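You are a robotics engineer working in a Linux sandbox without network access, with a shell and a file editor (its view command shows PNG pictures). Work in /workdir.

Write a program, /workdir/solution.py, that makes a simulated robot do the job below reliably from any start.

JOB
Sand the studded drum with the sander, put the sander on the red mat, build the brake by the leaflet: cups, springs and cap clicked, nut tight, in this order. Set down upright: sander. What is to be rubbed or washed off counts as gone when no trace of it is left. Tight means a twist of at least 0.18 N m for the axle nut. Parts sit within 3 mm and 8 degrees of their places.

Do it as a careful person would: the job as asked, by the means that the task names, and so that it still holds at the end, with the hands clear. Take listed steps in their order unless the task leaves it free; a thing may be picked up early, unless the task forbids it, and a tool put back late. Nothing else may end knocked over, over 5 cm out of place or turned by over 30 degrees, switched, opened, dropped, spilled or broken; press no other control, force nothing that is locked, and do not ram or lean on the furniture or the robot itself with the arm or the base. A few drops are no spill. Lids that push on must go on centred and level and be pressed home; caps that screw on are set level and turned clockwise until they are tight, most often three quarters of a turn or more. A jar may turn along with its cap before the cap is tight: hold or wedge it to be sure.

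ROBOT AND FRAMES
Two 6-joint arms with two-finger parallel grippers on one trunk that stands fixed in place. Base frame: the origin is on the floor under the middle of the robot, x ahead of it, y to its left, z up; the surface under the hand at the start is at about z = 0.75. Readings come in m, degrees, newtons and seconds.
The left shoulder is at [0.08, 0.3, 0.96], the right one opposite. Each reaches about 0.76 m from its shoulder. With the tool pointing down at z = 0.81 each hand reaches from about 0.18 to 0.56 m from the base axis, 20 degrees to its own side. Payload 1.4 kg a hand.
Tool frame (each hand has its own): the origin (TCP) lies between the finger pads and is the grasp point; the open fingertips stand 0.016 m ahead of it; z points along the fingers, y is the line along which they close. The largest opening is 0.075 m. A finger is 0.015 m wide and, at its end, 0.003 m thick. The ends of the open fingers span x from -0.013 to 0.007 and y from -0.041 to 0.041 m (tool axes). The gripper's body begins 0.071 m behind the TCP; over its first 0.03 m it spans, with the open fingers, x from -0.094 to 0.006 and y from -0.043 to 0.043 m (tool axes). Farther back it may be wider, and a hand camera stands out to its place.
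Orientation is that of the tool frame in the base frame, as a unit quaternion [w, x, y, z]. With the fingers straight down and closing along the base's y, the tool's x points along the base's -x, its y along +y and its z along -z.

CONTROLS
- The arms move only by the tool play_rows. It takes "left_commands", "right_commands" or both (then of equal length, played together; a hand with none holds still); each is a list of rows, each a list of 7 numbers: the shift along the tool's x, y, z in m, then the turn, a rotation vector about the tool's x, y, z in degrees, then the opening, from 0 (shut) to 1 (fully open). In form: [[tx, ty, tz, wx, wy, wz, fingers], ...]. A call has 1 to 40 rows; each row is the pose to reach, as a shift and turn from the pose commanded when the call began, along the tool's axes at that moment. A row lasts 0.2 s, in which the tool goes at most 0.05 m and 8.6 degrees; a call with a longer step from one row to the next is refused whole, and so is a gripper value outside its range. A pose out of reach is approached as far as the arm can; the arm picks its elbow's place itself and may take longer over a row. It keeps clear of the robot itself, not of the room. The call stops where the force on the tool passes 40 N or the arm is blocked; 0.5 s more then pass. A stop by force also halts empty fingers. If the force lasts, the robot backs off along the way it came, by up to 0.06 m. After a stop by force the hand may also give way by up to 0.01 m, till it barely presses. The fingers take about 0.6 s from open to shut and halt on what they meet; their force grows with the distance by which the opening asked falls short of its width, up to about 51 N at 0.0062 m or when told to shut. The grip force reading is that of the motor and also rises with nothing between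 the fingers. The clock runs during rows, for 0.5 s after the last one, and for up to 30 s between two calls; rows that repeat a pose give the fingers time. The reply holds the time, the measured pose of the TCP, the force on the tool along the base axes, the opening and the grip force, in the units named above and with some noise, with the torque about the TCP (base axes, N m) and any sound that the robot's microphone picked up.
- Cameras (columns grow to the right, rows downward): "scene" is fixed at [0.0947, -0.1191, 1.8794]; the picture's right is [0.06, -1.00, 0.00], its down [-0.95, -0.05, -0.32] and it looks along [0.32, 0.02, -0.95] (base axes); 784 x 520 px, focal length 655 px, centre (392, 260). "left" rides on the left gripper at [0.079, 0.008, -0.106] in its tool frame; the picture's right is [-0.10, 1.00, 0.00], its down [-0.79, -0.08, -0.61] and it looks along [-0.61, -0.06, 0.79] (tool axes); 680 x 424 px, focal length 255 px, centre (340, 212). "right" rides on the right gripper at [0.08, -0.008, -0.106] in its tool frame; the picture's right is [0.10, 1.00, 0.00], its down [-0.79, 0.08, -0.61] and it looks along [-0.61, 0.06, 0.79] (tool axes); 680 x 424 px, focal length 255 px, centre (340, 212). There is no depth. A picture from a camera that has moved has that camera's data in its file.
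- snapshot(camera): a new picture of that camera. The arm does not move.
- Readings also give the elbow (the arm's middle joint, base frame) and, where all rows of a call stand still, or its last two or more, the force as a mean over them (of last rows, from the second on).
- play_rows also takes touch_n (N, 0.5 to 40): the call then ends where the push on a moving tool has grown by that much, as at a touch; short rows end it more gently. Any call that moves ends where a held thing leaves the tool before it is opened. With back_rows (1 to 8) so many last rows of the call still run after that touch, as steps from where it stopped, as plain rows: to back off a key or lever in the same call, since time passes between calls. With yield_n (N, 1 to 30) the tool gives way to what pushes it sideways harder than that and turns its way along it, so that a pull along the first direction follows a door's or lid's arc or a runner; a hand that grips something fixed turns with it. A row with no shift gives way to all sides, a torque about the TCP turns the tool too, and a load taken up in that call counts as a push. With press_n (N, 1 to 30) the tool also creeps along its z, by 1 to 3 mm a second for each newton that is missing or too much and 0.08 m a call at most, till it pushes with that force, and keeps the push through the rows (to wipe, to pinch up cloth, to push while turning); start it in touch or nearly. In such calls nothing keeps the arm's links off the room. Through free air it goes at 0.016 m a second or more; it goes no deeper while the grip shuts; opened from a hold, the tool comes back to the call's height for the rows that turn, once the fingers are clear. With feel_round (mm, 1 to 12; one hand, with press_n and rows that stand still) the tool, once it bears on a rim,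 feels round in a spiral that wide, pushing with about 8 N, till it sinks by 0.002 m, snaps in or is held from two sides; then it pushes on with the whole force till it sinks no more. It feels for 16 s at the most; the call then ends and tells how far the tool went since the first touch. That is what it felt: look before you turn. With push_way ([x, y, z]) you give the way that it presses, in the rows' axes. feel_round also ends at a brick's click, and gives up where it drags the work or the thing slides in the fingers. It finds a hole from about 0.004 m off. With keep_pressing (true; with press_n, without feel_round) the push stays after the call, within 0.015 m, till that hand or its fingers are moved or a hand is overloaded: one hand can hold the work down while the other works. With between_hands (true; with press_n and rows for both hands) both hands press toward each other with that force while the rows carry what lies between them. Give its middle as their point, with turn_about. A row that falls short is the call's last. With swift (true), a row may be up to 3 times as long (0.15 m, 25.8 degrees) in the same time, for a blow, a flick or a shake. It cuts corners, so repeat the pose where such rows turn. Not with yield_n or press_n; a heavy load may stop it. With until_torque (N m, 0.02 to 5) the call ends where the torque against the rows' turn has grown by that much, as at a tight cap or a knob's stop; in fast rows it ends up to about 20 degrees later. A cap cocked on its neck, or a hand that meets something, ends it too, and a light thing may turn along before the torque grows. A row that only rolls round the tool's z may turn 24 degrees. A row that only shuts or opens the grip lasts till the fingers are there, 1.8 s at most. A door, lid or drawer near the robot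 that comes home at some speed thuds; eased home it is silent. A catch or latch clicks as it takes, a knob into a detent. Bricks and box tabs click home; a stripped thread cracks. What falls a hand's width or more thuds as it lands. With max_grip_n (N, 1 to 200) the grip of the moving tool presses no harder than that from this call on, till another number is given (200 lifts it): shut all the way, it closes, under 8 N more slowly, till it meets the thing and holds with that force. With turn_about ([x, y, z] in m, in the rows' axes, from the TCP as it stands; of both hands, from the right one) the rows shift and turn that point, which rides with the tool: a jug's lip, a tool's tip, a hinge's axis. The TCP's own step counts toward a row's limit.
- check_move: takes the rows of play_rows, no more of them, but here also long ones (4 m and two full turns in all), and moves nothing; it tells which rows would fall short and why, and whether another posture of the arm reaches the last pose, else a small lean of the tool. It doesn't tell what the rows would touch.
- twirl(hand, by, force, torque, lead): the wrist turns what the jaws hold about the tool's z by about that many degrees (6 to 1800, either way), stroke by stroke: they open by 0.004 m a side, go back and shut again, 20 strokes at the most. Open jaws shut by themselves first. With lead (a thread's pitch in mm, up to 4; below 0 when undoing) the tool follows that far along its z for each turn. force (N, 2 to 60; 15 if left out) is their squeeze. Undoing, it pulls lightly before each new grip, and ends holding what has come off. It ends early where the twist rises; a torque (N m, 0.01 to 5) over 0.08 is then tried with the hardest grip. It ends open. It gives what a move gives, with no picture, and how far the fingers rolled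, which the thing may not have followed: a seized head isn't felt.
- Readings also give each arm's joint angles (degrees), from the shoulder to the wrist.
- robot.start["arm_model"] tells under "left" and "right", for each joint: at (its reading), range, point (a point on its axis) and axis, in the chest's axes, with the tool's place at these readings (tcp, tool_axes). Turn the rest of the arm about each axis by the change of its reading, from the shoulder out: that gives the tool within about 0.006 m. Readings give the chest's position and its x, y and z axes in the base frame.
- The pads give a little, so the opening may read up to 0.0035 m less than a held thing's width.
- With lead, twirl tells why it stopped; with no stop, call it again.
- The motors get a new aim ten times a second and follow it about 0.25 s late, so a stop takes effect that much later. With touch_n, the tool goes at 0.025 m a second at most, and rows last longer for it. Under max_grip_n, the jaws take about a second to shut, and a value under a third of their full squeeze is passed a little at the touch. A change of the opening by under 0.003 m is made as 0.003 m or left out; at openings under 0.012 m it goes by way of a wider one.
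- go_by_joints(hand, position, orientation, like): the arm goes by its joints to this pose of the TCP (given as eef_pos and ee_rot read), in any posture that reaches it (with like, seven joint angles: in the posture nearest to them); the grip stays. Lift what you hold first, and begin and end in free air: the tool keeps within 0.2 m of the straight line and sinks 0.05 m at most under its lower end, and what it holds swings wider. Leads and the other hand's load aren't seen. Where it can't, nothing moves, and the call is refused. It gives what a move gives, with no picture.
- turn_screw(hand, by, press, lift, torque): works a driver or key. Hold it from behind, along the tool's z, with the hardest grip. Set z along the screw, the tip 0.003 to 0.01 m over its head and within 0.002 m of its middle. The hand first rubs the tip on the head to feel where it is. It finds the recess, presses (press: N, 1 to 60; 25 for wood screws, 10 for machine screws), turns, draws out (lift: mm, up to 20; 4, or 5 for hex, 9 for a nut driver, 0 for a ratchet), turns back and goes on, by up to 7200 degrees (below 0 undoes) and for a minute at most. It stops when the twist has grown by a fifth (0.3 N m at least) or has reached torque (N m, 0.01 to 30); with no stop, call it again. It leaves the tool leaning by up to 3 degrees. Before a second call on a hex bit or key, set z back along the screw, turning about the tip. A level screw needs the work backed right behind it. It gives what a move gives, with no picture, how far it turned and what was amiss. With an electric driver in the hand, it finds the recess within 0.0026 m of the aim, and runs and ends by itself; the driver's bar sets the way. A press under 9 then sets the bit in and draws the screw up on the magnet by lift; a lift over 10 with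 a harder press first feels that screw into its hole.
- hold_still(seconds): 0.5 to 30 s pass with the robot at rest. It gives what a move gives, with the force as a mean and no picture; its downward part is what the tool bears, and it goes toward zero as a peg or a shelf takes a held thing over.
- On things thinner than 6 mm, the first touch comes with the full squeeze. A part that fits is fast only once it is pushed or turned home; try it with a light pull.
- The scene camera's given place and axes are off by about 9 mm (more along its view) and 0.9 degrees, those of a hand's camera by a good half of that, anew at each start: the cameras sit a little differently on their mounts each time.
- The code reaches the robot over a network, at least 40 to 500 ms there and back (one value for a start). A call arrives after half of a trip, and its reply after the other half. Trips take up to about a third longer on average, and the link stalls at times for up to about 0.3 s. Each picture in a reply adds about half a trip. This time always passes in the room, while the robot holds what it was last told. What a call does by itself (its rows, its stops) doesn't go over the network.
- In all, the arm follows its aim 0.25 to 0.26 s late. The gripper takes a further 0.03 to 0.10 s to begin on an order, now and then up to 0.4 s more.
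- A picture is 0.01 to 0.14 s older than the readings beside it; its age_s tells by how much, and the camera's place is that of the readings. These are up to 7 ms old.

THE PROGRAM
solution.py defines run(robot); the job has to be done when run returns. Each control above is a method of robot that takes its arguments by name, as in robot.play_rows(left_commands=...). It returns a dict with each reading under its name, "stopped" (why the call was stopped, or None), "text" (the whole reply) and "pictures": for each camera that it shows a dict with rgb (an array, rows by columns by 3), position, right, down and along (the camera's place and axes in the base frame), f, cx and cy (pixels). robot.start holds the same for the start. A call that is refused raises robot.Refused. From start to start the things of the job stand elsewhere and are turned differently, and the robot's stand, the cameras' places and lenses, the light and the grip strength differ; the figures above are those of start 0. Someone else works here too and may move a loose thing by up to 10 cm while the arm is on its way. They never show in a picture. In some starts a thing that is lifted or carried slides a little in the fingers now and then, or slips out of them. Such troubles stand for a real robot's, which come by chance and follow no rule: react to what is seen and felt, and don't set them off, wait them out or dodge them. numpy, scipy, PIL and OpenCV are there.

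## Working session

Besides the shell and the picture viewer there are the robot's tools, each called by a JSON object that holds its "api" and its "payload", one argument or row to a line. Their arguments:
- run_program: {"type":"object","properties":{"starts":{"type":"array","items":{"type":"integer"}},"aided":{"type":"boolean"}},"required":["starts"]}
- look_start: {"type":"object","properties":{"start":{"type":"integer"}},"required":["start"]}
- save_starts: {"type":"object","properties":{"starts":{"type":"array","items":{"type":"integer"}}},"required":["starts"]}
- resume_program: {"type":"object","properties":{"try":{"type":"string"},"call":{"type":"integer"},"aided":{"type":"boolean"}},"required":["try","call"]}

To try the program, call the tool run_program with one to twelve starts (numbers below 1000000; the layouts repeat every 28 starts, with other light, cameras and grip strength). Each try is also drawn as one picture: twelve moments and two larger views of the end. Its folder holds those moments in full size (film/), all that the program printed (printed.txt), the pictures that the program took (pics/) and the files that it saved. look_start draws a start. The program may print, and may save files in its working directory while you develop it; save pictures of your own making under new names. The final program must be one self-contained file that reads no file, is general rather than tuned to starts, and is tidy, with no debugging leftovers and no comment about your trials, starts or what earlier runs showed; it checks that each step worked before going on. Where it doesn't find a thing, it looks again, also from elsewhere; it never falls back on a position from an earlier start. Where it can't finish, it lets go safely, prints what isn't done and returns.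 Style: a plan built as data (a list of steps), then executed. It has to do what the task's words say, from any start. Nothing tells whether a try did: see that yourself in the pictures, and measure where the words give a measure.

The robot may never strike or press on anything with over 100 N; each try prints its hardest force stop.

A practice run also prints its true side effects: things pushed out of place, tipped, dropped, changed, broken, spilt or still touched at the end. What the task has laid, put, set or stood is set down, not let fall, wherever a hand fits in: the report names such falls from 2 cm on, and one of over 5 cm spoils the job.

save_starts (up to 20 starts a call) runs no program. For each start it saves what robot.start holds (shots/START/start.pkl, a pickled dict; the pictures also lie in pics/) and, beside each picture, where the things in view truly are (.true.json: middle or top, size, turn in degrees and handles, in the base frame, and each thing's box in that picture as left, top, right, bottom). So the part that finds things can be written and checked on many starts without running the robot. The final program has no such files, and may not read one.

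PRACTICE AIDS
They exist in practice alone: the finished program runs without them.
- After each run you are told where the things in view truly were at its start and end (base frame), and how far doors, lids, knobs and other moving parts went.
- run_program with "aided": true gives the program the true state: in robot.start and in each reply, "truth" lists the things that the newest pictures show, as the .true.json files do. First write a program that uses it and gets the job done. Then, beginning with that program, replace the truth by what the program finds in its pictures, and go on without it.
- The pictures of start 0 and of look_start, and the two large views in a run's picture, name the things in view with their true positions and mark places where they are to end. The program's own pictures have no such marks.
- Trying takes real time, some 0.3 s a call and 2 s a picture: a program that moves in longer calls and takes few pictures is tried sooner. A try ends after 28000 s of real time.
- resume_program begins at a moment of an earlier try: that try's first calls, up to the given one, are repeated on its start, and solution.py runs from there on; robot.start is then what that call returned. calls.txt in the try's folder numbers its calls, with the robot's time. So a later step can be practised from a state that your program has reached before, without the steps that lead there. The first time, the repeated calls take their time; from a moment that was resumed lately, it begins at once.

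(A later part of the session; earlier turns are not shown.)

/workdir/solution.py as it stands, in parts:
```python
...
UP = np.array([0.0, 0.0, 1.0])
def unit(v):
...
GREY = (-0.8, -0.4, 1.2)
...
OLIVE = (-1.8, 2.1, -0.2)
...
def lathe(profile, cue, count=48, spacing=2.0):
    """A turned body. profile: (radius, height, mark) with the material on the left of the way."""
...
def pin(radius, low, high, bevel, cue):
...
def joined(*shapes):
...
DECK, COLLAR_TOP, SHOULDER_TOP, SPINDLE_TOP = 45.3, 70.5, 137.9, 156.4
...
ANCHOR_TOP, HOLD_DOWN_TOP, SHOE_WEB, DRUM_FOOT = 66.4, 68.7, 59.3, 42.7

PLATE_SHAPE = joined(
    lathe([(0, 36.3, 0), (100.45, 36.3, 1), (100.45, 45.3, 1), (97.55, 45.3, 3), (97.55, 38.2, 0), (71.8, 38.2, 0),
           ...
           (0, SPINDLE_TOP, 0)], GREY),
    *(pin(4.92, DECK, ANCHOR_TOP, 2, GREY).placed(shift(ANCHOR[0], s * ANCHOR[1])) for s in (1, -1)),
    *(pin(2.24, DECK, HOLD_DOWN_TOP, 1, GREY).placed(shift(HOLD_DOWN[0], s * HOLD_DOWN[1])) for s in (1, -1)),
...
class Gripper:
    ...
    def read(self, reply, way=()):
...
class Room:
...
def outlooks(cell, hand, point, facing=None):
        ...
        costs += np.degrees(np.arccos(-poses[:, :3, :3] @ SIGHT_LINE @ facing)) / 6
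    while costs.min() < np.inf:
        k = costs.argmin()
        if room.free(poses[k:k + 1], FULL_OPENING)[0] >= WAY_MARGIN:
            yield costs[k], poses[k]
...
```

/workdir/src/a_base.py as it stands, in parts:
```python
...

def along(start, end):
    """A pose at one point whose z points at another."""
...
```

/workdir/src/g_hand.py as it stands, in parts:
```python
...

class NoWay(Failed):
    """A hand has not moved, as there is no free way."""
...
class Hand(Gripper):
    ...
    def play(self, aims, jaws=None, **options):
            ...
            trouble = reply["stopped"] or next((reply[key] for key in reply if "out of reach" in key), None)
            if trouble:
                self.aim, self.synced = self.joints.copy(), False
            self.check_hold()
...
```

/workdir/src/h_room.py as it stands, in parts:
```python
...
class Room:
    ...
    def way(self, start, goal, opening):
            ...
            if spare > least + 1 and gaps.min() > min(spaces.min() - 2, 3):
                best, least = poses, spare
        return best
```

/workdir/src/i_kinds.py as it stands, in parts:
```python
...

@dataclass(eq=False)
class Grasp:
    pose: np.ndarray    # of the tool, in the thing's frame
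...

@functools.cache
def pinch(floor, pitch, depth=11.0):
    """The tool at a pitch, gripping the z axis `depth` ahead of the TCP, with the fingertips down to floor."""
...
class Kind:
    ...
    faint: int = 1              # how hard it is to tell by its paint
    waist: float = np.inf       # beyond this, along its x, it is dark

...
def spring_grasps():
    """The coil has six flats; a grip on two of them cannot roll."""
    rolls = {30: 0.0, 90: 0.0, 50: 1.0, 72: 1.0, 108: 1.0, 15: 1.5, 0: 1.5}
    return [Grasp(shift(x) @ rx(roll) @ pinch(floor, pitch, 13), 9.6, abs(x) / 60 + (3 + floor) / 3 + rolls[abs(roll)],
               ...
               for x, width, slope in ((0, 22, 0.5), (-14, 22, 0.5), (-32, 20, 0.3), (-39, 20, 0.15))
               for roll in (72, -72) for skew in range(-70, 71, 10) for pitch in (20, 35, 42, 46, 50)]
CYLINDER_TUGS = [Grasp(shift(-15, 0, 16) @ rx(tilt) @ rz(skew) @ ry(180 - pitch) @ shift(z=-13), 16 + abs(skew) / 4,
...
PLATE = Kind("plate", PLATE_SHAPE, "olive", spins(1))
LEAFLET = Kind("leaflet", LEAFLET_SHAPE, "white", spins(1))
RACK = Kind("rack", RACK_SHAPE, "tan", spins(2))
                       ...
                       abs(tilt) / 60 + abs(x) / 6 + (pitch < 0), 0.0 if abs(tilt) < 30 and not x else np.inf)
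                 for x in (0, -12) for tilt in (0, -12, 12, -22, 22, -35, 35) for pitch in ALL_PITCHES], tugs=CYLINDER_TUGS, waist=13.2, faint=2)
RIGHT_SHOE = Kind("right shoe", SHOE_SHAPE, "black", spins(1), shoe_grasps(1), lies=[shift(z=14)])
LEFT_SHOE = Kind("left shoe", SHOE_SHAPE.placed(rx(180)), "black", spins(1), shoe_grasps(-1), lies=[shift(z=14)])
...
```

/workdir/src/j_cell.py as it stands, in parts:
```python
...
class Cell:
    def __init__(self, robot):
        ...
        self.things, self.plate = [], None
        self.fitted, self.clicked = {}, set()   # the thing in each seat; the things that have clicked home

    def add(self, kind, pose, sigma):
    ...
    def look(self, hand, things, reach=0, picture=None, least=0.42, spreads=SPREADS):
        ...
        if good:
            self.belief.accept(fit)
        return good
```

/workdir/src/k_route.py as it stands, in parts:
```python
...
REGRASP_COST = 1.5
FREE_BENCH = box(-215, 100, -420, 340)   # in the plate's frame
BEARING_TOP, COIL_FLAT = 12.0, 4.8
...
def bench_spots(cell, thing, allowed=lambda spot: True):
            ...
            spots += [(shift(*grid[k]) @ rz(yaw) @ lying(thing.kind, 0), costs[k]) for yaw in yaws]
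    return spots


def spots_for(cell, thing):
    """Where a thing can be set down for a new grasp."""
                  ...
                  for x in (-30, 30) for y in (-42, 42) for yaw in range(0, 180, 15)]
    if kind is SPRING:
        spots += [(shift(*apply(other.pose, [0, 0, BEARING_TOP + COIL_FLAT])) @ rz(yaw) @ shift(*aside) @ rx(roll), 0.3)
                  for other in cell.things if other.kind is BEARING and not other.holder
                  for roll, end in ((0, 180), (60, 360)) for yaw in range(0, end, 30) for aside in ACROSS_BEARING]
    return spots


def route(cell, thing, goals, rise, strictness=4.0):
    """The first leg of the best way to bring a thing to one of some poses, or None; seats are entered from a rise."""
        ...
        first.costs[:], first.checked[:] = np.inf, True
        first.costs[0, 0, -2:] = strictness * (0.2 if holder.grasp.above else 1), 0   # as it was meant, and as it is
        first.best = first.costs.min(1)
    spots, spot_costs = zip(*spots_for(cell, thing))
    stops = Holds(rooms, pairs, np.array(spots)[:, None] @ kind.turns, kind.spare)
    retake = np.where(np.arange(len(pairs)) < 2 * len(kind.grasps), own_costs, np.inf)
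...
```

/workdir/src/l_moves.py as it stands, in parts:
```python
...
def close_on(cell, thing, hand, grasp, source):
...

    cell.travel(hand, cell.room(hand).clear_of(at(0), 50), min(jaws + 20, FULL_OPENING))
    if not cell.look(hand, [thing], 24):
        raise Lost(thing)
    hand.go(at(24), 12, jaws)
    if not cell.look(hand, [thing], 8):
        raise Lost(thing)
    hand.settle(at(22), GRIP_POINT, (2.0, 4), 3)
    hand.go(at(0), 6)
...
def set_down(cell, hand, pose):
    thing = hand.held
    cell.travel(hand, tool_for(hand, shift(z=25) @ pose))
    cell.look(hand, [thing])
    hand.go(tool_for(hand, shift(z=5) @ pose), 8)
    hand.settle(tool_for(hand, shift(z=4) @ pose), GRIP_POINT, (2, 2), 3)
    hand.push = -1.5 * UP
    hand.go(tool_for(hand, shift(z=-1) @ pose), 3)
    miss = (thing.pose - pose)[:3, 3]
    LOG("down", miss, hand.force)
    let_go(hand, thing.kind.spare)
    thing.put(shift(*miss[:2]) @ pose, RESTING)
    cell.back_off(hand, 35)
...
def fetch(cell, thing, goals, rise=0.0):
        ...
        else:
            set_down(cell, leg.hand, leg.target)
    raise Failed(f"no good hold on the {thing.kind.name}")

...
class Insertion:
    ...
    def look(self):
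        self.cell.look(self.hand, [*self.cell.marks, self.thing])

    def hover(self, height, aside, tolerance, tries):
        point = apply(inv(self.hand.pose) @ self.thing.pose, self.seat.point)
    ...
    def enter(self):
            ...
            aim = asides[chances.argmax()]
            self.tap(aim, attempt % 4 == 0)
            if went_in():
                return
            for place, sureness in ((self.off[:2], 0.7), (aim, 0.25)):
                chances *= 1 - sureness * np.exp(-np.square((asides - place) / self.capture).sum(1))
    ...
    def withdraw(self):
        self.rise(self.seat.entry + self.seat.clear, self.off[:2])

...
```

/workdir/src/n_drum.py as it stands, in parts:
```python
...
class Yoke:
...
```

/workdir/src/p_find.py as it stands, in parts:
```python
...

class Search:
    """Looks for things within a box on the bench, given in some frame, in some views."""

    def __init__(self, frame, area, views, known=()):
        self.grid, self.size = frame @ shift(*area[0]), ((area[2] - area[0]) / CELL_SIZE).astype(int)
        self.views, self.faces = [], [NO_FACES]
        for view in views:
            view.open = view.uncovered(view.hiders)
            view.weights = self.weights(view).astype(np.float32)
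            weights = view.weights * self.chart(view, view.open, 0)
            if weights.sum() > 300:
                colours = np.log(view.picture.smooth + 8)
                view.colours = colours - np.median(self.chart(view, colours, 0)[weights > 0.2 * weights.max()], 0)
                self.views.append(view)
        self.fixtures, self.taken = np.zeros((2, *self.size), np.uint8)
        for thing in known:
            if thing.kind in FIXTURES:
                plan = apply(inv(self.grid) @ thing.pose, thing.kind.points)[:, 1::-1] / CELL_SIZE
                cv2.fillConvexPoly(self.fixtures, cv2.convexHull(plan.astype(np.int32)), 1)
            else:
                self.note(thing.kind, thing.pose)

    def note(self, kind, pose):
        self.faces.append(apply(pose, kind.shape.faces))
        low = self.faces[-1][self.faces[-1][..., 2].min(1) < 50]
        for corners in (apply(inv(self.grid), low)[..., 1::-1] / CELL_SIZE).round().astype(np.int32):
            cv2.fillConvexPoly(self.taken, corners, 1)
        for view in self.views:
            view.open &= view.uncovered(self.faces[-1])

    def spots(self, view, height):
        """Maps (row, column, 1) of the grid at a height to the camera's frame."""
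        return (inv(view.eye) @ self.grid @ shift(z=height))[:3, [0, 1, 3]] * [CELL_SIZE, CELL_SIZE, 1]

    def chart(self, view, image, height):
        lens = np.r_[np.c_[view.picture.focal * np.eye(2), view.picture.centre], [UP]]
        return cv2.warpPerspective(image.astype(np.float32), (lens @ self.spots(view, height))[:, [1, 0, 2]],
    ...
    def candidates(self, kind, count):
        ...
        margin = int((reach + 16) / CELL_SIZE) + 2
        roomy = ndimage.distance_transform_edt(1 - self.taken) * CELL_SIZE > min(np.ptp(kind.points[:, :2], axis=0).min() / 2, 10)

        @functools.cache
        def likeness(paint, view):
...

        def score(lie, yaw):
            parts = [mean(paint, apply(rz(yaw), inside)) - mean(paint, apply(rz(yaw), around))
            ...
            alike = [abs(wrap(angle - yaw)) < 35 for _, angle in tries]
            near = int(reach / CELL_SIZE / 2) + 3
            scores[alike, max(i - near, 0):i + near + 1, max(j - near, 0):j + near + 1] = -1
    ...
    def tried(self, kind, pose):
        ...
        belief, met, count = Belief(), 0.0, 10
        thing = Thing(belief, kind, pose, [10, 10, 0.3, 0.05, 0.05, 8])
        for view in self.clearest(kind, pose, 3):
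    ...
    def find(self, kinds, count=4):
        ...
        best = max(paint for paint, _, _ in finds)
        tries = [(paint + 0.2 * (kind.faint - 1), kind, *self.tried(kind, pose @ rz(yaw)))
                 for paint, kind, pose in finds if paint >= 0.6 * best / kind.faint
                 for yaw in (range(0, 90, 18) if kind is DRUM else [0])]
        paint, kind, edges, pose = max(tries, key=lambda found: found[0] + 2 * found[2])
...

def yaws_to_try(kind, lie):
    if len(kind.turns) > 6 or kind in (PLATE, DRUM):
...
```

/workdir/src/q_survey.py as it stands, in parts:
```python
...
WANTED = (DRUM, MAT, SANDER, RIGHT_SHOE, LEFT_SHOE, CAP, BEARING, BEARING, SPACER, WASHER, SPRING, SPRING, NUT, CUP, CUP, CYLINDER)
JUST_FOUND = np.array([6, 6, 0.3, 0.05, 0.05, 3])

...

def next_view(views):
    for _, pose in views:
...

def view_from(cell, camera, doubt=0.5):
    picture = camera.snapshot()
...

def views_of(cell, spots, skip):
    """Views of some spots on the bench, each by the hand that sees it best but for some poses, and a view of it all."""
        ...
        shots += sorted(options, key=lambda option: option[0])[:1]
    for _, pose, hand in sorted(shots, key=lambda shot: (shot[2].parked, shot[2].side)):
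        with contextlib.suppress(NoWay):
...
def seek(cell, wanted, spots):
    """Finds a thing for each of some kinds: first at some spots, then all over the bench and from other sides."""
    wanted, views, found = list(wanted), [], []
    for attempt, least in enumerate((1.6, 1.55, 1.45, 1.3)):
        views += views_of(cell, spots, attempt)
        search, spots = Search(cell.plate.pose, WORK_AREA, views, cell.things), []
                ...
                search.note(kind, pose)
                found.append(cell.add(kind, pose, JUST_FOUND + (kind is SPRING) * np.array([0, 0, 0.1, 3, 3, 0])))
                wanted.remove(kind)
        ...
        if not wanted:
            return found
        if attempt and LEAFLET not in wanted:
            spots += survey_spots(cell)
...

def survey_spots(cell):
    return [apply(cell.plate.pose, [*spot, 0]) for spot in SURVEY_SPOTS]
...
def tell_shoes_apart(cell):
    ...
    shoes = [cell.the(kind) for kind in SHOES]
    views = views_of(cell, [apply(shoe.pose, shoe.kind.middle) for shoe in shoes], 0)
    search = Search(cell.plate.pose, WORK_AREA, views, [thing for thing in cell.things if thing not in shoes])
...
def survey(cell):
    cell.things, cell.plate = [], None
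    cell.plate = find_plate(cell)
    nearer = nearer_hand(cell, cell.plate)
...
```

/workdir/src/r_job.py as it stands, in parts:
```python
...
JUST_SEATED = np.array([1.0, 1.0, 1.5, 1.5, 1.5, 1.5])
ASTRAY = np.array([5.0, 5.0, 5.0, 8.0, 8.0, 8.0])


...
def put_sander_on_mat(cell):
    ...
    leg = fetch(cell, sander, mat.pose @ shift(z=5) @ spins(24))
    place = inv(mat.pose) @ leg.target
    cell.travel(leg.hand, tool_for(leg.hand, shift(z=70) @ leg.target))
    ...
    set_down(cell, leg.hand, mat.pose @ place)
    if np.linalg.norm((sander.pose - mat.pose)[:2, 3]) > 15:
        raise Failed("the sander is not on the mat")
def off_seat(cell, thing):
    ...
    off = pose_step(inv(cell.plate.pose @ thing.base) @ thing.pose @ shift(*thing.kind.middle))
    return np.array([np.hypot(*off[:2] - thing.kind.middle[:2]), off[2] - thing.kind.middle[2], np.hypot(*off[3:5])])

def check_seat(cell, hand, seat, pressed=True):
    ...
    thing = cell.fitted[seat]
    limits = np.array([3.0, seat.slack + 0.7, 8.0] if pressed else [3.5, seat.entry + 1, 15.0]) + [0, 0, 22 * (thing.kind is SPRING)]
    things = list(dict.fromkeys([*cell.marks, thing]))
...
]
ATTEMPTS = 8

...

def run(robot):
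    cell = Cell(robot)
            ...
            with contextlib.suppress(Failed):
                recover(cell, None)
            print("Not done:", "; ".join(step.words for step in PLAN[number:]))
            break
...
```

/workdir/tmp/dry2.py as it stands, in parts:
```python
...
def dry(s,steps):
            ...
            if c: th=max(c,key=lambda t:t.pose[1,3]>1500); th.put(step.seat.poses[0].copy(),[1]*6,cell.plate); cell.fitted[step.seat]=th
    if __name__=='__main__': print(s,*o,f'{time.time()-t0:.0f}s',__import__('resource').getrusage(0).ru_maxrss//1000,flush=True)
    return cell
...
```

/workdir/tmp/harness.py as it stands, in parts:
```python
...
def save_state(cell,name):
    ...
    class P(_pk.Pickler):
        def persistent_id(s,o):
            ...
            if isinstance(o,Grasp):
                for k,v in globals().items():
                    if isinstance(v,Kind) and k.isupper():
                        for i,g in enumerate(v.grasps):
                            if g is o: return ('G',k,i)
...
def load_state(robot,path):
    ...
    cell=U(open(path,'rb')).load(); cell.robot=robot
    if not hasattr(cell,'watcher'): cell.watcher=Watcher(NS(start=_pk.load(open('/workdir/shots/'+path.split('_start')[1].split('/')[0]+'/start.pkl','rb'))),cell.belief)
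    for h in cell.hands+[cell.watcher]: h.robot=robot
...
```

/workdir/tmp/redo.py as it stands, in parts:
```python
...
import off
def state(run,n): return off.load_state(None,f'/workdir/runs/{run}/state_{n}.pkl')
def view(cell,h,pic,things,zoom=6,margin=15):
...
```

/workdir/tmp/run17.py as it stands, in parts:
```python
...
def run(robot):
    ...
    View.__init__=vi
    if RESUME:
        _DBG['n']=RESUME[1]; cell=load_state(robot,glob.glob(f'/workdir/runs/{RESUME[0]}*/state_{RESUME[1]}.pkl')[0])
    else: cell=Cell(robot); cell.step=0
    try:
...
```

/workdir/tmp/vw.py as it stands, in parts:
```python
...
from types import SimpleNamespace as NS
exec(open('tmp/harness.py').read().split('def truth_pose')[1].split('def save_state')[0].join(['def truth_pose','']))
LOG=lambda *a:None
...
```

View /workdir/tmp/m1.png

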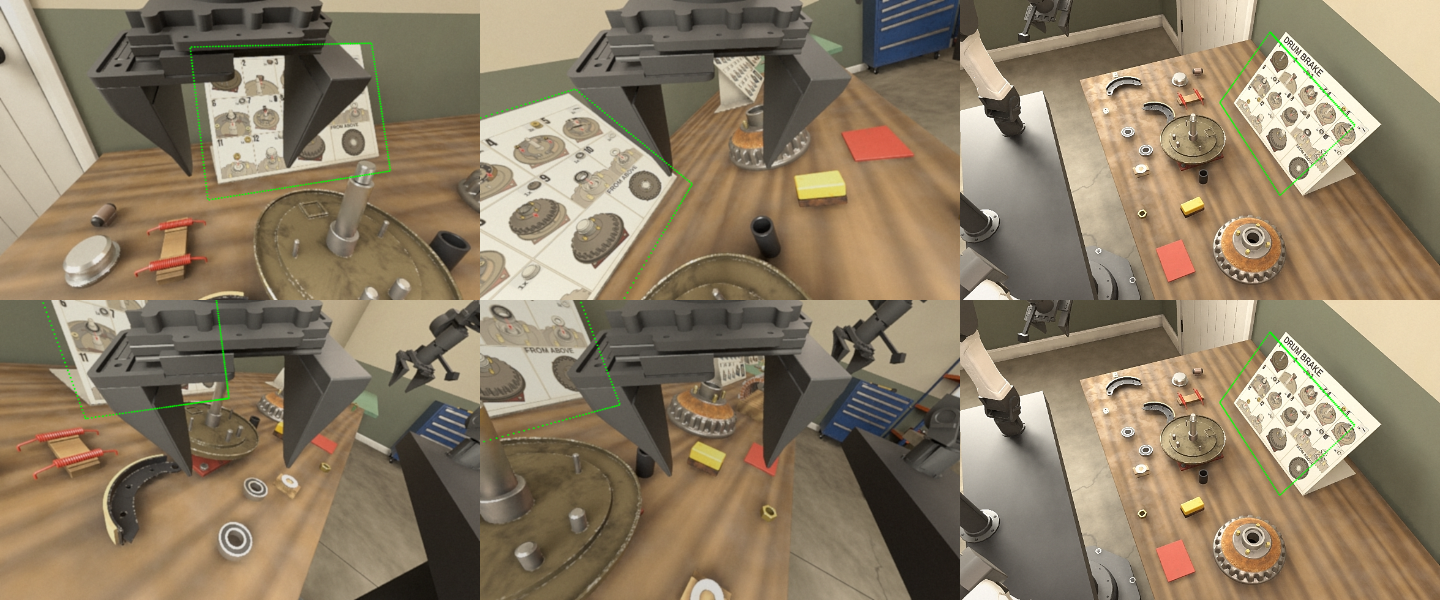

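```bash
cd /workdir; tmp/e <<'E'
# ---- finding
cut('p_find','''class Search:''','''    def spots(self''','''class Search:
    """Looks for things within a box on the bench, given in some frame, in some views."""

    doubt = np.array([10, 10, 0.3, 0.05, 0.05, 8])   # about a place that the paint shows

    def __init__(self, frame, area, views, known=()):
        self.grid, self.size = frame @ shift(*area[0]), ((area[2] - area[0]) / CELL_SIZE).astype(int)
        self.views, self.faces = [], [NO_FACES]
        for view in views:
            view.open = view.uncovered(view.hiders)
            view.weights = self.weights(view).astype(np.float32)
            weights = view.weights * self.chart(view, view.open, 0)
            if weights.sum() > 300:
                colours = np.log(view.picture.smooth + 8)
                view.colours = colours - np.median(self.chart(view, colours, 0)[weights > 0.2 * weights.max()], 0)
                self.views.append(view)
        self.fixtures, self.taken = np.zeros((2, *self.size), np.uint8)
        for thing in known:
            self.note(thing.kind, thing.pose)

    def note(self, kind, pose):
        """Takes a known thing into account."""
        faces, fixture = apply(pose, kind.shape.faces), kind in FIXTURES
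        for corners in (apply(inv(self.grid), faces[faces[..., 2].min(1) < 50])[..., 1::-1] / CELL_SIZE).round():
            cv2.fillConvexPoly(self.fixtures if fixture else self.taken, corners.astype(np.int32), 1)
        if not fixture:
            self.faces.append(faces)
            for view in self.views:
                view.open &= view.uncovered(faces)

    def berths(self, kind):
        """The ways in which a thing may rest: its lie, the height of its floor, and where it can do so."""
        roomy = ndimage.distance_transform_edt(1 - self.taken) * CELL_SIZE > min(np.ptp(kind.points[:, :2], axis=0).min() / 2, 10)
        return [(lie, 0, roomy & (self.fixtures == lie)) for lie in range(len(kind.lies))]

''')
sub('p_find','''        roomy = ndimage.distance_transform_edt(1 - self.taken) * CELL_SIZE > min(np.ptp(kind.points[:, :2], axis=0).min() / 2, 10)

        @functools''','''
        @functools''')
cut('p_find','''        def score(lie, yaw):''','''            near = int(reach''','''        def score(lie, pose):
            parts = [mean(paint, apply(pose, inside)) - mean(paint, apply(pose, around))
                     for paint, (inside, around) in probes(kind, lie).items()]
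            return np.clip(parts, 0, None).prod(0) ** (1 / len(parts))

        tries = [(lie, shift(z=floor) @ rz(yaw), where)
                 for lie, floor, where in self.berths(kind) for yaw in yaws_to_try(kind, kind.lies[lie])]
        scores = np.array([score(lie, pose) * where for lie, pose, where in tries], np.float32)
        found = []
        for _ in range(count):
            k, i, j = np.unravel_index(scores.argmax(), scores.shape)
            lie, pose, _ = tries[k]
            found.append((float(scores[k, i, j]), self.grid @ shift(i * CELL_SIZE, j * CELL_SIZE) @ pose @ lying(kind, lie)))
            alike = [other[:3, 0] @ pose[:3, 0] > 0.8 for _, other, _ in tries]
''')
sub('p_find','Thing(belief, kind, pose, [10, 10, 0.3, 0.05, 0.05, 8])','Thing(belief, kind, pose, self.doubt)')
sub('p_find','''            belief.accept(fit)
            met, count''','''            belief.accept(fit)
            if kind is SPRING:
                unroll(thing, view.picture, camera(belief.mean)[0], thing.pose, np.concatenate([view.hiders, *self.faces]))
            met, count''')
sub('p_find','''*self.tried(kind, pose @ rz(yaw)))
                 for paint, kind, pose in finds if paint >= 0.6 * best / kind.faint
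                 for yaw in (range(0, 90, 18) if kind is DRUM else [0])]''','''*self.tried(kind, pose @ nearby))
                 for paint, kind, pose in finds if paint >= 0.6 * best / kind.faint for nearby in kind.nearby]''')
sub('p_find','''def yaws_to_try(''','''class Rummage(Search):
    """Looks for a thing that may have come down askew and on top of others."""

    doubt = np.array([10, 10, 4, 8, 8, 8])

    def __init__(self, spot, views, known, name):
        super().__init__(shift(*spot[:2]), box(-120, 120, -120, 120), views, [thing for thing in known if thing.kind.name == name])
        self.faces += [apply(thing.pose, thing.kind.shape.faces) for thing in known]
        points = np.concatenate([apply(inv(self.grid) @ thing.pose, thing.kind.points) for thing in known])
        self.tops = np.zeros(self.size + 2)
        np.maximum.at(self.tops, tuple(np.clip(points[:, :2] / CELL_SIZE + 1.5, 0, self.size + 1).astype(int).T), points[:, 2])
        self.tops = self.tops[1:-1, 1:-1]

    def berths(self, kind):
        highest = ndimage.maximum_filter(self.tops, int(np.ptp(kind.points, axis=0).max() / CELL_SIZE))
        lowest = ndimage.minimum_filter(self.tops, 5)
        return [(0, floor, (highest > floor - 4) & (lowest < floor + 8)) for floor in np.arange(0, min(highest.max(), 140) + 4, 6)]


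def yaws_to_try(''')
sub('i_kinds','''    waist: float = np.inf ''','''    nearby: list = (np.eye(4),)   # the steps from a place that its paint shows, at which its edges are tried
    waist: float = np.inf ''')
sub('i_kinds','''LEAFLET_SHAPE, "white", spins(1))''','''LEAFLET_SHAPE, "white", spins(1), nearby=[shift(x, y) for x in (-25, 0, 25, 50) for y in (-25, 0, 25)])''')
sub('i_kinds','''            faint=2)
WASHER''','''            faint=2, nearby=rz(np.arange(0, 90, 18)))
WASHER''')
sub('i_kinds','rolls = {30: 0.0, 90: 0.0, 50: 1.0,','rolls = {30: 0.0, 90: 0.0, 150: 0.0, 120: 1.5, 50: 1.0,')
sub('i_kinds','''for roll in (72, -72) for skew''','''for roll in (72, -72, 120, -120, 180) for skew''')
open('/workdir/src/i_kinds.py','a').write('''
def tipped(kind, roll, width, floor, turns=1):
    """The kind of a thing that has fallen over about its x; it is taken along that axis."""
    shape = kind.shape.placed(rx(roll))
    grasps = [replace(grasp, pose=rz(way) @ grasp.pose) for way in (90, -90) for grasp in upright_grasps(width, floor)]
    points = shape.faces.reshape(-1, 3)
    shape = shape.placed(shift(0, -(points[:, 1].min() + points[:, 1].max()) / 2, -points[:, 2].min()))
    return Kind(kind.name, shape, kind.paint, spins(turns), grasps, waist=kind.waist, faint=kind.faint)


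TIPPED = (tipped(CUP, 90, 17, 2.5, 2), tipped(NUT, 90, 25, 4, 2), tipped(SPACER, 90, 26.7, 6, 2), tipped(CYLINDER, 94.5, 37.9, 4),
          tipped(SANDER, 93, 60, 8), tipped(SANDER, 180, 60, 10, 2))
''')
# ---- survey
cut('q_survey','def views_of(','''    for _, pose, hand in sorted''','''def views_of(cell, spots, ranks):
    """Views of some spots on the bench, from the outlooks of some ranks of the better hand, and a view of it all."""
    shots, views = [], []
    for spot, rank in itertools.product(spots, ranks):
        options = [(*option, hand) for hand in cell.hands for option in itertools.islice(outlooks(cell, hand, spot), rank, rank + 1)]
        shots += sorted(options, key=lambda option: option[0])[:1]
''')
cut('q_survey','def next_view(','def view_from','')
sub('q_survey','enumerate((1.6, 1.55, 1.45, 1.3)):\n        views += views_of(cell, spots, attempt)','enumerate(LEAST_MERITS):\n        views += views_of(cell, spots, [attempt])')
sub('q_survey','for shoe in shoes], 0)','for shoe in shoes], [0])')
sub('q_survey','JUST_FOUND = np.array([6, 6, 0.3, 0.05, 0.05, 3])','JUST_FOUND, ASTRAY = np.array([[6, 6, 0.3, 0.05, 0.05, 3], [5, 5, 4, 7, 7, 7]])\nLEAST_MERITS = (1.6, 1.55, 1.45, 1.3)   # of a find, round by round')
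sub('r_job','ASTRAY = np.array([5.0, 5.0, 5.0, 8.0, 8.0, 8.0])\n','')
sub('q_survey','''            return found
''','''            return
''')
sub('q_survey','wanted, views, found = list(wanted), [], []','wanted, views = list(wanted), []')
sub('q_survey','''found.append(cell.add(kind, pose, JUST_FOUND + (kind is SPRING) * np.array([0, 0, 0.1, 3, 3, 0])))''','''cell.add(kind, pose, doubt_of(kind))''')
sub('q_survey','''def survey_spots(cell):''','''def doubt_of(kind):
    """About a thing that has just been found where it lies flat."""
    return JUST_FOUND + (kind is SPRING or kind in TIPPED) * np.array([0, 0, 0.3, 3, 3, 0])


def find_again(cell, thing):
    """Finds a thing that has been moved or has fallen; it may lie on its side, or on top of others."""
    place, name = apply(thing.pose, thing.kind.middle) * [1, 1, 0], thing.kind.name
    kinds = [kind for kind in dict.fromkeys(WANTED + TIPPED) if kind.name == name]
    others = [other for other in cell.things if other is not thing]
    thing.put(shift(*place) @ lying(thing.kind, 0), JUST_FOUND)
    views, spots = views_of(cell, [place], [0, 1]), []
    for attempt, least in enumerate(LEAST_MERITS):
        if attempt:
            views += views_of(cell, spots, [attempt + 1])
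        merit, kind, pose = Search(cell.plate.pose, WORK_AREA, views, others).find(kinds, 4 + attempt)
        doubt, middle = doubt_of(kind), apply(pose, kind.middle)
        LOG("again", attempt, name, kind in TIPPED, f"{merit:.2f}", middle)
        spots = [middle] + survey_spots(cell) * (attempt == 1)
        if thing.kind not in (DRUM, MAT) and (merit < least or cell.room(cell.hands[0], [thing]).gap(apply(pose, kind.points)) < 10):
            perched = Rummage(place if merit < least else middle, views, others, name).find(kinds, 4 + attempt)
            LOG("perched", perched[1] in TIPPED, f"{perched[0]:.2f}", pose_step(perched[2]))
            spots += [apply(perched[2], kind.middle)]
            if perched[0] > merit + 0.08:
                (merit, kind, pose), doubt = perched, ASTRAY
        if merit > least:
            thing.kind = kind
            return thing.put(pose, doubt)
    raise Hopeless(f"the {name} is nowhere to be seen")


def survey_spots(cell):''')
sub('g_hand','''class NoWay(Failed):''','''class Hopeless(Failed):
    """It is of no use to try the step again."""


class NoWay(Failed):''')
# ---- cell
sub('j_cell','''        self.fitted, self.clicked = {}, set()   # the thing in each seat; the things that have clicked home''','''        self.fitted, self.clicked = {}, set()   # the thing in each seat; the things that have clicked home
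        self.lost = set()''')
sub('j_cell','''        if trouble:
            raise Failed(f"the {hand.side} hand was stopped: {trouble}")''','''        LOG("moved", hand.side[0], len(joints), np.abs(hand.joints - joints[-1]).max(), np.linalg.norm((hand.pose - goal)[:3, 3]))
        if trouble or np.abs(hand.joints - joints[-1]).max() > 6:
            raise Failed(f"the {hand.side} hand was held up on its way")''')
sub('h_room','''                best, least = poses, spare
''','''                best, least = poses, spare
        LOG("NARROW", least, spaces)
''')
# ---- routes
sub('k_route','FREE_BENCH = box(-215, 100, -420, 340)','FREE_BENCH = box(-215, 100, -390, 340)')
cut('k_route','''    if kind is SPRING:
        spots +=''','''    return spots


def route''','''    if kind is SPRING:
        spots += [(pose @ rx(48), cost) for pose, cost in spots[:36]]
        for bearing in (other for other in cell.things if other.kind is BEARING and not other.holder):
            room, top = cell.room(cell.hands[0], [thing, bearing]), shift(*apply(bearing.pose, [0, 0, BEARING_TOP + COIL_FLAT]))
            poses = [top @ rz(yaw) @ shift(*aside) @ rx(roll)
                     for roll, end in ((0, 180), (60, 360)) for yaw in range(0, end, 30) for aside in ACROSS_BEARING]
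            spots += [(pose, 0.3) for pose in poses if room.gap(apply(pose, kind.points[::5])) > 8]
''')
sub('k_route','''        first.costs[0, 0, -2:] = strictness * (0.2 if holder.grasp.above else 1), 0   # as it was meant, and as it is
''','''        first.costs[0, 0, -2:] = strictness * (0.2 if holder.grasp.above else 1), 0   # as it was meant, and as it is
        if twist(pairs[-1][1].pose, holder.grasp.pose) > 25:
            first.costs[0, 0, -2] = np.inf
''')
sub('a_base','''def along(start''','''def twist(first, second):
    """The angle between two poses."""
    return np.linalg.norm(pose_step(inv(first) @ second)[3:])


def along(start''')
# ---- moves
sub('l_moves','''    cell.travel(hand, cell.room(hand).clear_of(at(0), 50), min(jaws + 20, FULL_OPENING))
    if not cell.look(hand, [thing], 24):
        raise Lost(thing)
    hand.go(at(24), 12, jaws)
    if not cell.look(hand, [thing], 8):
        raise Lost(thing)
''','''    def look(reach):
        if not cell.look(hand, [thing], reach):
            raise Lost(thing)
        if thing.kind is SPRING and twist(thing.pose, source) > 22:
            raise Failed("the spring has rolled over")

    cell.travel(hand, cell.room(hand).clear_of(at(0), 50), min(jaws + 20, FULL_OPENING))
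    look(24)
    hand.go(at(24), 12, jaws)
    look(8)
''')
sub('l_moves','''    thing = hand.held
    cell.travel(hand, tool_for(hand, shift(z=25) @ pose))
    cell.look(hand, [thing])
''','''    thing = hand.held
    for floor in (other for other in cell.things if other.kind in (MAT, BEARING) and not other.holder):
        if np.linalg.norm((floor.pose - pose)[:2, 3]) < 15:
            place = inv(floor.pose) @ pose
            cell.travel(hand, cell.room(hand).raised(tool_for(hand, shift(z=25) @ pose), tool_for(hand, shift(z=55) @ pose)[2, 3]))
            if not cell.look(hand, [floor], 24):
                raise Lost(floor)
            pose = shift(*(floor.pose @ place - pose)[:2, 3]) @ pose
    cell.travel(hand, tool_for(hand, shift(z=25) @ pose))
    cell.look(hand, [thing])
''')
sub('l_moves','thing.put(shift(*miss[:2]) @ pose, RESTING)','thing.put(shift(*miss[:2]) @ pose, RESTING + (thing.kind is SPRING) * np.array([0, 0, 0.5, 3, 3, 0]))')
cut('r_job','''    place = inv(mat.pose) @ leg.target''','''    if np.linalg.norm((sander''','''    set_down(cell, leg.hand, leg.target)
''')
sub('l_moves','''@dataclass(eq=False)
class Seat:''','''def stand_up(cell, thing):
    """Turns a thing that has tipped over most of the way back, and lets it settle on the bench."""
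    leaning = shift(z=-apply(rx(-70), thing.kind.points)[:, 2].min()) @ rx(-70)
    spots = np.array([spot for spot, _ in bench_spots(cell, thing)]).reshape(-1, 4, 4)
    leg = fetch(cell, thing, spots @ leaning)
    set_down(cell, leg.hand, leg.target)
    raise Lost(thing, "had tipped over and has been set up again")


@dataclass(eq=False)
class Seat:''')
sub('l_moves','''        self.cell.look(self.hand, [*self.cell.marks, self.thing])

    def hover''','''        before = self.thing.pose
        self.cell.look(self.hand, [*self.cell.marks, self.thing])
        if twist(before, self.thing.pose) > 25:
            raise Failed(f"the {self.thing.kind.name} has turned in the hand")

    def hover''')
sub('l_moves','''            self.tap(aim, attempt % 4 == 0)
''','''            self.tap(aim, attempt % 4 == 0)
            if np.linalg.norm(self.off[:2] - aim) > 12:
                break
''')
sub('l_moves','''        self.rise(self.seat.entry + self.seat.clear, self.off[:2])''','''        self.hand.relax()
        self.hand.go(self.cell.room(self.hand).raised(self.hand.pose, self.hand.pose[2, 3] + self.seat.entry + 20 - self.off[2]), 8)''')
# ---- job
sub('r_job','''off[2] - thing.kind.middle[2], np.hypot''','''abs(off[2] - thing.kind.middle[2]), np.hypot''')
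sub('r_job','limits = np.array([3.0, seat.slack + 0.7, 8.0] if pressed','limits = np.array([3.0, seat.slack + 1.2, 8.0] if pressed')
cut('r_job','ATTEMPTS = 8','def run(robot)','''ATTEMPTS = 14


def free_hands(cell):
    for hand in cell.hands:
        if not hand.parked:
            hand.weight *= bool(hand.held)
            hand.relax()
            if not hand.held and hand.jaws == 0:
                hand.play([hand.aim], hand.opening + 10)
            cell.back_off(hand, 40)


def empty_hands(cell):
    for hand in cell.hands:
        if hand.held:
            put_aside(cell, hand.held)


def recover(cell, failure):
    """Frees the hands, finds what was lost, sets down what is held and sets up what has tipped over."""
    free_hands(cell)
    for thing in list(cell.lost):
        find_again(cell, thing)
        cell.lost.remove(thing)
    if not isinstance(failure, Lost):
        empty_hands(cell)
    for thing in cell.things:
        if thing.kind in TIPPED:
            empty_hands(cell)
            stand_up(cell, thing)


def carry_out(cell, step):
    """Does a step, beginning it again after a mishap; raises Failed if it cannot be done."""
    failure = None
    for _ in range(ATTEMPTS):
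        try:
            if failure:
                recover(cell, failure)
            return step.do(cell)
        except Failed as error:
            failure = error
            print(f"{step.words}: {failure}")
            LOG("FAILED", step.words, failure, WHERE())
            if isinstance(failure, Hopeless):
                break
            if isinstance(failure, Lost):
                cell.lost.add(failure.thing)
    raise failure


''')
sub('r_job','''                recover(cell, None)
''','''                free_hands(cell)
                empty_hands(cell)
''')
sub('q_survey','''    cell.things, cell.plate = [], None
''','''    cell.things, cell.plate, cell.lost = [], None, set()
''')
sub('tmp/harness.py',"    if not hasattr(cell,'watcher')","    if not hasattr(cell,'lost'): cell.lost=set()\n    if not hasattr(cell,'watcher')")
sub('tmp/harness.py',"                for k,v in globals().items():\n                    if isinstance(v,Kind) and k.isupper():\n                        for i","                for k,v in list(globals().items()):\n                    if isinstance(v,Kind) and k.isupper():\n                        for i")
E
cat tmp/t1.py | cut -c1-200; cat tmp/sets.py | cut -c1-200
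```

```text
from sets import *
ORDER=[[LEAFLET],[DRUM],[MAT],[SANDER],[RIGHT_SHOE,LEFT_SHOE],'other',[CAP],[BEARING],[BEARING],[SPACER],[WASHER],[SPRING],[SPRING],[NUT],[CUP],[CUP],[CYLINDER]]
def cell_plate(s):
    import pickle as pk
    f=sorted(glob.glob(f'runs/060_start{s}/state_*.pkl'),key=lambda f:int(f.split('_')[-1][:-4]))
    if not f: return None
    class U(pk.Unpickler):
        def persistent_load(s,p): return PLAN[p[1]].seat if p[0]=='S' else globals()[p[1]].grasps[0] if p[0]=='G' else globals()[p[1]]
    return U(open(f[0],'rb')).load().plate.pose
for s,V,tr in sets(*eval(sys.argv[1])):
    P=cell_plate(s) if os.path.exists(f'runs/060_start{s}') else sv.survey(f'057_start{s}')[2]['plate']; t0=time.time(); off=plate_of(tr)@inv(P)
    S=Search(P,WORK_AREA,V,[NS(kind=PLATE,pose=P)]+[NS(kind=k,pose=P@p) for k,p in FIXTURES.items()]); out=[]
    for kinds in ORDER:
        if kinds=='other': kinds=[RIGHT_SHOE if k is LEFT_SHOE else LEFT_SHOE]
        m,k,p=S.find(kinds); S.note(k,p)
        c=[(np.linalg.norm(apply(p,k.middle)-apply(q,k.middle)),min(np.linalg.norm(pose_step(inv(p@u)@q)[3:]) for u in k.turns)) for K,q in tr if K is k]
        d,a=min(c) if c else (-1,0); bad=(d>15 or a>20) and k is not LEAFLET
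        if bad or m<1.6 or k in(DRUM,CYLINDER): out.append(f"{k.name[-6:]}:{m:.2f}"+(f"!{d:.0f}/{a:.0f}" if bad else "")+(f"{S.last[:2]}" if bad or k is CYLINDER else ''))
    print(s,f'{time.time()-t0:.0f}s',*out,flush=True)
from vw import *
import sv
def sets(a=(1,2,4,5,7,16,23,24),b=(8,22,10,13,19,25,26,9)):
    for s in a:
        V,tr=views(f'060_start{s}',38,63); yield s,V,tr
    for s in b:
        V,cal,T=sv.survey(f'057_start{s}'); tr=[(k,p) for k,p in sv.truths(T)]
        tr=[(LEAFLET,p@rz(90)) if k=='leaflet' else (globals()[next(n for n,v in vars(sv).items() if v is k and n.isupper())],p) for k,p in tr]
        yield s,[View(v['pic'],v['eye'],v['hiders']) for v in V if v['tag'] in('survey','scene')],tr
```

```bash
cd /workdir; cat > tmp/t3.py <<'E'
from vw import *
import pickle as pk
def state(run,n):
    class U(pk.Unpickler):
        def persistent_load(s,p): return PLAN[p[1]].seat if p[0]=='S' else globals()[p[1]].grasps[0] if p[0]=='G' else globals()[p[1]]
        def find_class(s,m,n): return globals()[n] if n in globals() and not m.startswith('numpy') and isinstance(globals()[n],type) else super().find_class(m,n)
    return U(open(f'runs/{run}/state_{n}.pkl','rb')).load()
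if __name__=='__main__':
  V,tr=views('061_start14',36,43); t0=time.time(); P=shift(551.7,123.2)
  S=Search(P,WORK_AREA,V,[NS(kind=PLATE,pose=P)]); m,k,p=S.find([LEAFLET]); print(m,pose_step(inv(P)@p),S.last,time.time()-t0)
  for run,st,a,b,place in (('061_start21',406,539,548,(577,117,0)),('061_start25',355,580,588,(569,172,0))):
    cell=state(run,st); V,tr=views(run,a,b); t0=time.time()
    sp=[t for t in cell.things if t.kind is SPRING]; 
    T=[(p[:3,3].round(),) for k,p in tr if k is SPRING]
    others=[t for t in cell.things if t.kind is not SPRING]+[max(sp,key=lambda t:-min(np.linalg.norm(t.pose[:2,3]-q[0][:2]) for q in T))]
    m,k,p=Search(cell.plate.pose,WORK_AREA,V,others).find([SPRING]); print(run,len(V),m,p[:3,3],time.time()-t0)
    R=Rummage(np.array(place),V,others,'spring'); m,k,p=R.find([SPRING]); print(m,apply(p,k.middle),heading(p[:,0]),lean(p),R.last,T,time.time()-t0)
E
cd tmp; cd ..; OMP_NUM_THREADS=1 python tmp/t3.py; tmp/lg 061_6 380 470 "FAILED|seek|took|down|STEP" 150 | head
```

```text
1.794650227602242 [306.17 -82.66   0.15  -0.     0.03   2.28] [(0.47, 0.66), (0.47, 0.47), (0.34, 0.5)] 3.163594961166382
[399] STEP 9 click the near spring in t 843.8 cpu 86.2
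[409] took spring left off [-0.6 -1.1 -0.3 0.1 -0.1 0.2] opening 8.5 [-0.7 0.3 -0.3]
[419] down [-0.1 0.6 0.2] [-0.1 0.8 5.6]
[437] took spring right off [-0.1 0.8 0.4 -0.1 0.1 0.3] opening 8.3 [-1.3 -1.6 2.2]
[438] FAILED click the near spring in the spring is not where it should be fit:2707 insert:2690 fetch:1650 take:1607 go:939 follow:930 play:877 check_
[447] seek 0 spring 0.74 [-91.7 64.8 5.2] [(0.22,0.26),(0.22,0.23),(0.17,0.2)]
[451] seek 1 spring 0.82 [-119.7 50.4 5.2] [(0.25,0.29),(0.19,0.27),(0.18,0.27)]Traceback (most recent call last):
  File "/workdir/tmp/t3.py", line 16, in <module>
    m,k,p=Search(cell.plate.pose,WORK_AREA,V,others).find([SPRING]); print(run,len(V),m,p[:3,3],time.time()-t0)
          ~~~~~~~~~~~~~~~~~~~~~~~~~~~~~~~~~~~~~~~~~~~~~~~^^^^^^^^^^
  File "/workdir/src/p_find.py", line 158, in find
    tries = [(paint + 0.2 * (kind.faint - 1), kind, *self.tried(kind, pose @ nearby))
                                                     ~~~~~~~~~~^^^^^^^^^^^^^^^^^^^^^
  File "/workdir/src/p_find.py", line 150, in tried
    unroll(thing, view.picture, camera(belief.mean)[0], thing.pose, np.concatenate([view.hiders, *self.faces]))
    ~~~~~~^^^^^^^^^^^^^^^^^^^^^^^^^^^^^^^^^^^^^^^^^^^^^^^^^^^^^^^^^^^^^^^^^^^^^^^^^^^^^^^^^^^^^^^^^^^^^^^^^^^^^
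  File "/workdir/src/j_cell.py", line 26, in unroll
    LOG("roll", rolls[scores.argmax()], scores.max(), scores[np.abs(rolls) < 20].max(), TT(spring))
    ^^^
NameError: name 'LOG' is not defined. Did you mean: 'Leg'?
```

```bash
cd /workdir; echo "LOG=lambda *a:None
TT=lambda *a:''" >> tmp/tools.py; sed -i "s/(('061_start21',406,539,548,(577,117,0)),/(('061_start6',399,439,447,(0,0,0)),('061_start21',406,539,548,(577,117,0)),/" tmp/t3.py; sed -i "s/^    others=/    if not any(place): place=[q[0] for q in T if q[0][2]<30][0]*[1,1,0]\n    others=/" tmp/t3.py; OMP_NUM_THREADS=1 python tmp/t3.py; python - <<'E'
import sys; sys.path.insert(0,'tmp')
from tools import *
for run,a in (('061_start6',441),('061_start21',541),('061_start25',582)):
    k=0
    for n,kw,r in calls(run):
        if n in('overlay','view','start'): continue
        k+=1
        if k>=a and n=='snapshot': print([(t['centre'],t['yaw'],t['tilt']) for t in r['truth'] if 'spring' in t['name']]); break
E
```

```text
1.794650227602242 [306.17 -82.66   0.15  -0.     0.03   2.28] [(0.47, 0.66), (0.47, 0.47), (0.34, 0.5)] 3.295060396194458
061_start6 2 0.7477636077378355 [397.16 183.73   5.41] 0.3361027240753174
1.7294563181317115 [356.26 157.31   8.95] 42.18361526755439 2.290569371951447 [(0.66, 0.54), (0.59, 0.36), (0.39, 0.38)] [(array([361., 160.,  16.]),), (array([532., 120.,  16.]),)] 1.1586954593658447
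061_start21 4 0.6664518894066176 [485.01 192.98   6.19] 0.26584720611572266
1.2381161432356305 [463.37 172.99  14.  ] 86.96681412620151 112.6602664248764 [(0.41, 0.41), (0.35, 0.34), (0.32, 0.32)] [(array([778., 396.,   5.]),), (array([561., 117.,   5.]),)] 1.281768798828125
061_start25 3 0.7884866761419755 [487.71  99.33   5.52] 0.5649456977844238
1.4858513062816434 [581.73 169.85  46.15] 91.94181667021965 72.26599104467962 [(0.39, 0.55), (0.37, 0.0), (0.35, 0.0)] [(array([575., 170.,   5.]),), (array([549., 438.,   5.]),)] 1.3885066509246826
[([0.532, 0.12, 0.812], 88.0, 0), ([0.361, 0.16, 0.762], 42.0, 0)]
[([0.565, 0.118, 0.808], -81.0, 172), ([0.778, 0.4, 0.754], 5.0, 72)]
[([0.548, 0.442, 0.754], 15.0, 72), ([0.579, 0.17, 0.814], -85.0, 163)]
```

```bash
cd /workdir; cat > tmp/t4.py <<'E'
from t3 import *
ims=[]
for run,st,a,b,place,z in (('061_start6',399,439,451,(361,160,0),16),('061_start21',406,539,552,(565,118,0),55),('061_start25',355,580,592,(579,170,0),60)):
    V,tr=views(run,a,b); crops(V,SPRING,shift(*place[:2],z),size=200,out='tmp/m2.png',cols=6,r=70); im=cv2.imread('tmp/m2.png')[:200]; ims.append(np.pad(im,((0,0),(0,1200-im.shape[1]),(0,0))))
cv2.imwrite('tmp/m1.png',np.vstack(ims))
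E
OMP_NUM_THREADS=1 python tmp/t4.py
```

```text
(no output)
```

View /workdir/tmp/m1.png

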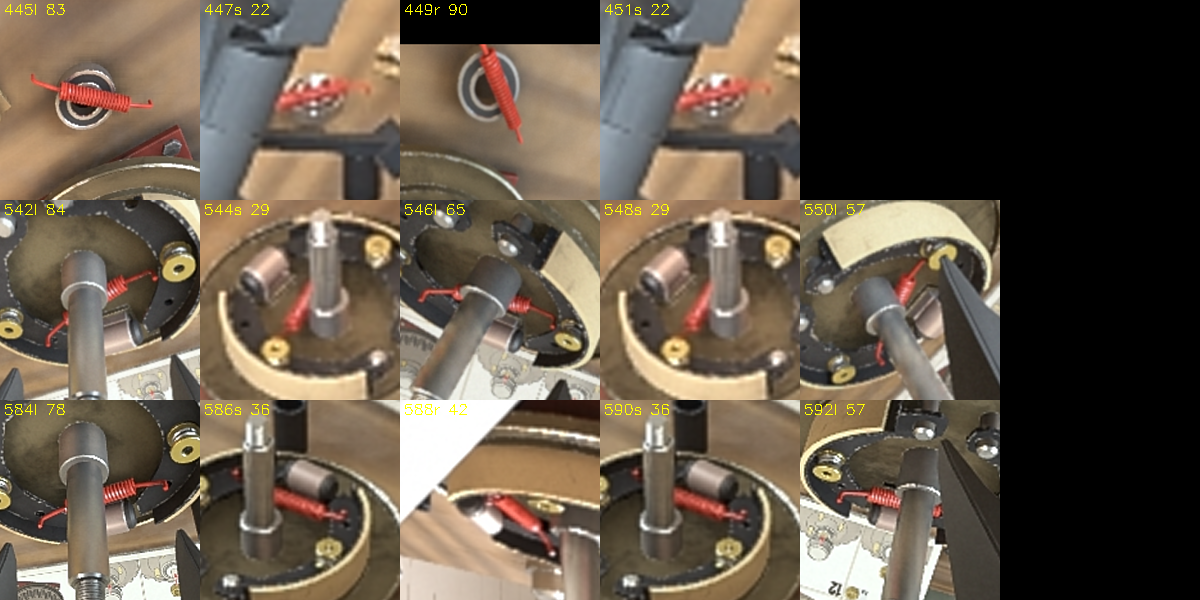

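```bash
cd /workdir; tmp/e <<'E'
sub('q_survey','''    while costs.min() < np.inf:
        k = costs.argmin()
        if room.free(''','''    near = point + unit(apply(poses, [hand.mount[:3, 3]])[:, 0] - point)[:, None] * np.arange(45, 130, 12)[:, None]
    costs[costs < np.inf] += 3 * (1 - room.gap(near[costs < np.inf]) / 20)   # for what stands in the line of sight
    while costs.min() < np.inf:
        k = costs.argmin()
        if room.free(''')
sub('p_find','''        points = np.concatenate([apply(inv(self.grid) @ thing.pose''','''        spindle = np.concatenate([NO_FACES] + [apply(thing.pose, SPINDLE.faces) for thing in known if thing.kind is PLATE])
        for view in self.views:
            view.open &= view.uncovered(spindle)
        points = np.concatenate([apply(inv(self.grid) @ thing.pose''')
cut('f_parts','PLATE_SHAPE = joined(','''    *(pin(4.92''','''SPINDLE = lathe([(0, DECK, 0), (14, DECK, 1), (14, COLLAR_TOP, 1), (9.93, COLLAR_TOP, 0), (9.93, SHOULDER_TOP - 1, 1),
                 (8.93, SHOULDER_TOP, 1), (6.6, SHOULDER_TOP, 0), (6.6, SPINDLE_TOP - 1.5, 1), (5.1, SPINDLE_TOP, 1),
                 (0, SPINDLE_TOP, 0)], GREY)
PLATE_SHAPE = joined(
    lathe([(0, 36.3, 0), (100.45, 36.3, 1), (100.45, 45.3, 1), (97.55, 45.3, 3), (97.55, 38.2, 0), (71.8, 38.2, 0),
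           (71.8, DECK, 0), (0, DECK, 0)], OLIVE, 96, 3),
    SPINDLE,
''')
sub('q_survey','''    place, name = apply(thing.pose, thing.kind.middle) * [1, 1, 0], thing.kind.name
''','''    place, name = apply(thing.pose, thing.kind.middle) * [1, 1, 0], thing.kind.name
    on_plate = np.linalg.norm((place - cell.plate.pose[:3, 3])[:2]) < 100
''')
sub('q_survey','views, spots = views_of(cell, [place], [0, 1]), []','views, spots = views_of(cell, [place + SHOE_WEB * on_plate * UP], [0, 1]), []')
cut('tmp/run17.py','    if RESUME:','    else: cell=Cell','''    if robot.start['clock']>0:
        def gap(c):
            r=max((h.reply for h in c.hands),key=lambda r:r['clock']); return sum(np.abs(np.subtract(r[k],robot.start[k])).sum() for k in ('left_eef_pos','right_eef_pos'))+abs(r['clock']-robot.start['clock'])/300
        cell,n=min(((load_state(robot,glob.glob(f'/workdir/runs/{a}*/state_{n}.pkl')[0]),n) for a,n in RESUME),key=lambda c:gap(c[0])); _DBG['n']=n; LOG('resumed',n,f'{gap(cell):.3f}')
''')
E
cat > tmp/b <<'E'
#!/bin/bash
# tmp/b upto [run n]...
cd /workdir; U=$1; shift; R=""; while [ -n "$2" ]; do R="$R('$1',$2),"; shift; shift; done; echo "UPTO=$U; RESUME=[$R]" > tmp/par.py; tmp/build.sh tmp/run17.py tmp/par.py; python -c "import ast;ast.parse(open('solution.py').read())"
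E
OMP_NUM_THREADS=1 python tmp/t3.py | tail -4; tmp/b 9 061_start23 275 061_start21 406 061_start25 355 061_start6 399 061_start10 240
```

```text
061_start21 4 0.6664518894066176 [485.01 192.98   6.19] 0.2550926208496094
1.2381161432356305 [463.37 172.99  14.  ] 86.96681412620151 112.6602664248764 [(0.41, 0.41), (0.35, 0.34), (0.32, 0.32)] [(array([778., 396.,   5.]),), (array([561., 117.,   5.]),)] 1.1977193355560303
061_start25 3 0.7884866761419755 [487.71  99.33   5.52] 0.5175228118896484
1.8933440073424082 [571.16 171.32  61.19] -87.07458025854287 168.94997203618507 [(0.45, 0.72), (0.54, 0.63), (0.38, 0.0)] [(array([575., 170.,   5.]),), (array([549., 438.,   5.]),)] 1.291001796722412
```

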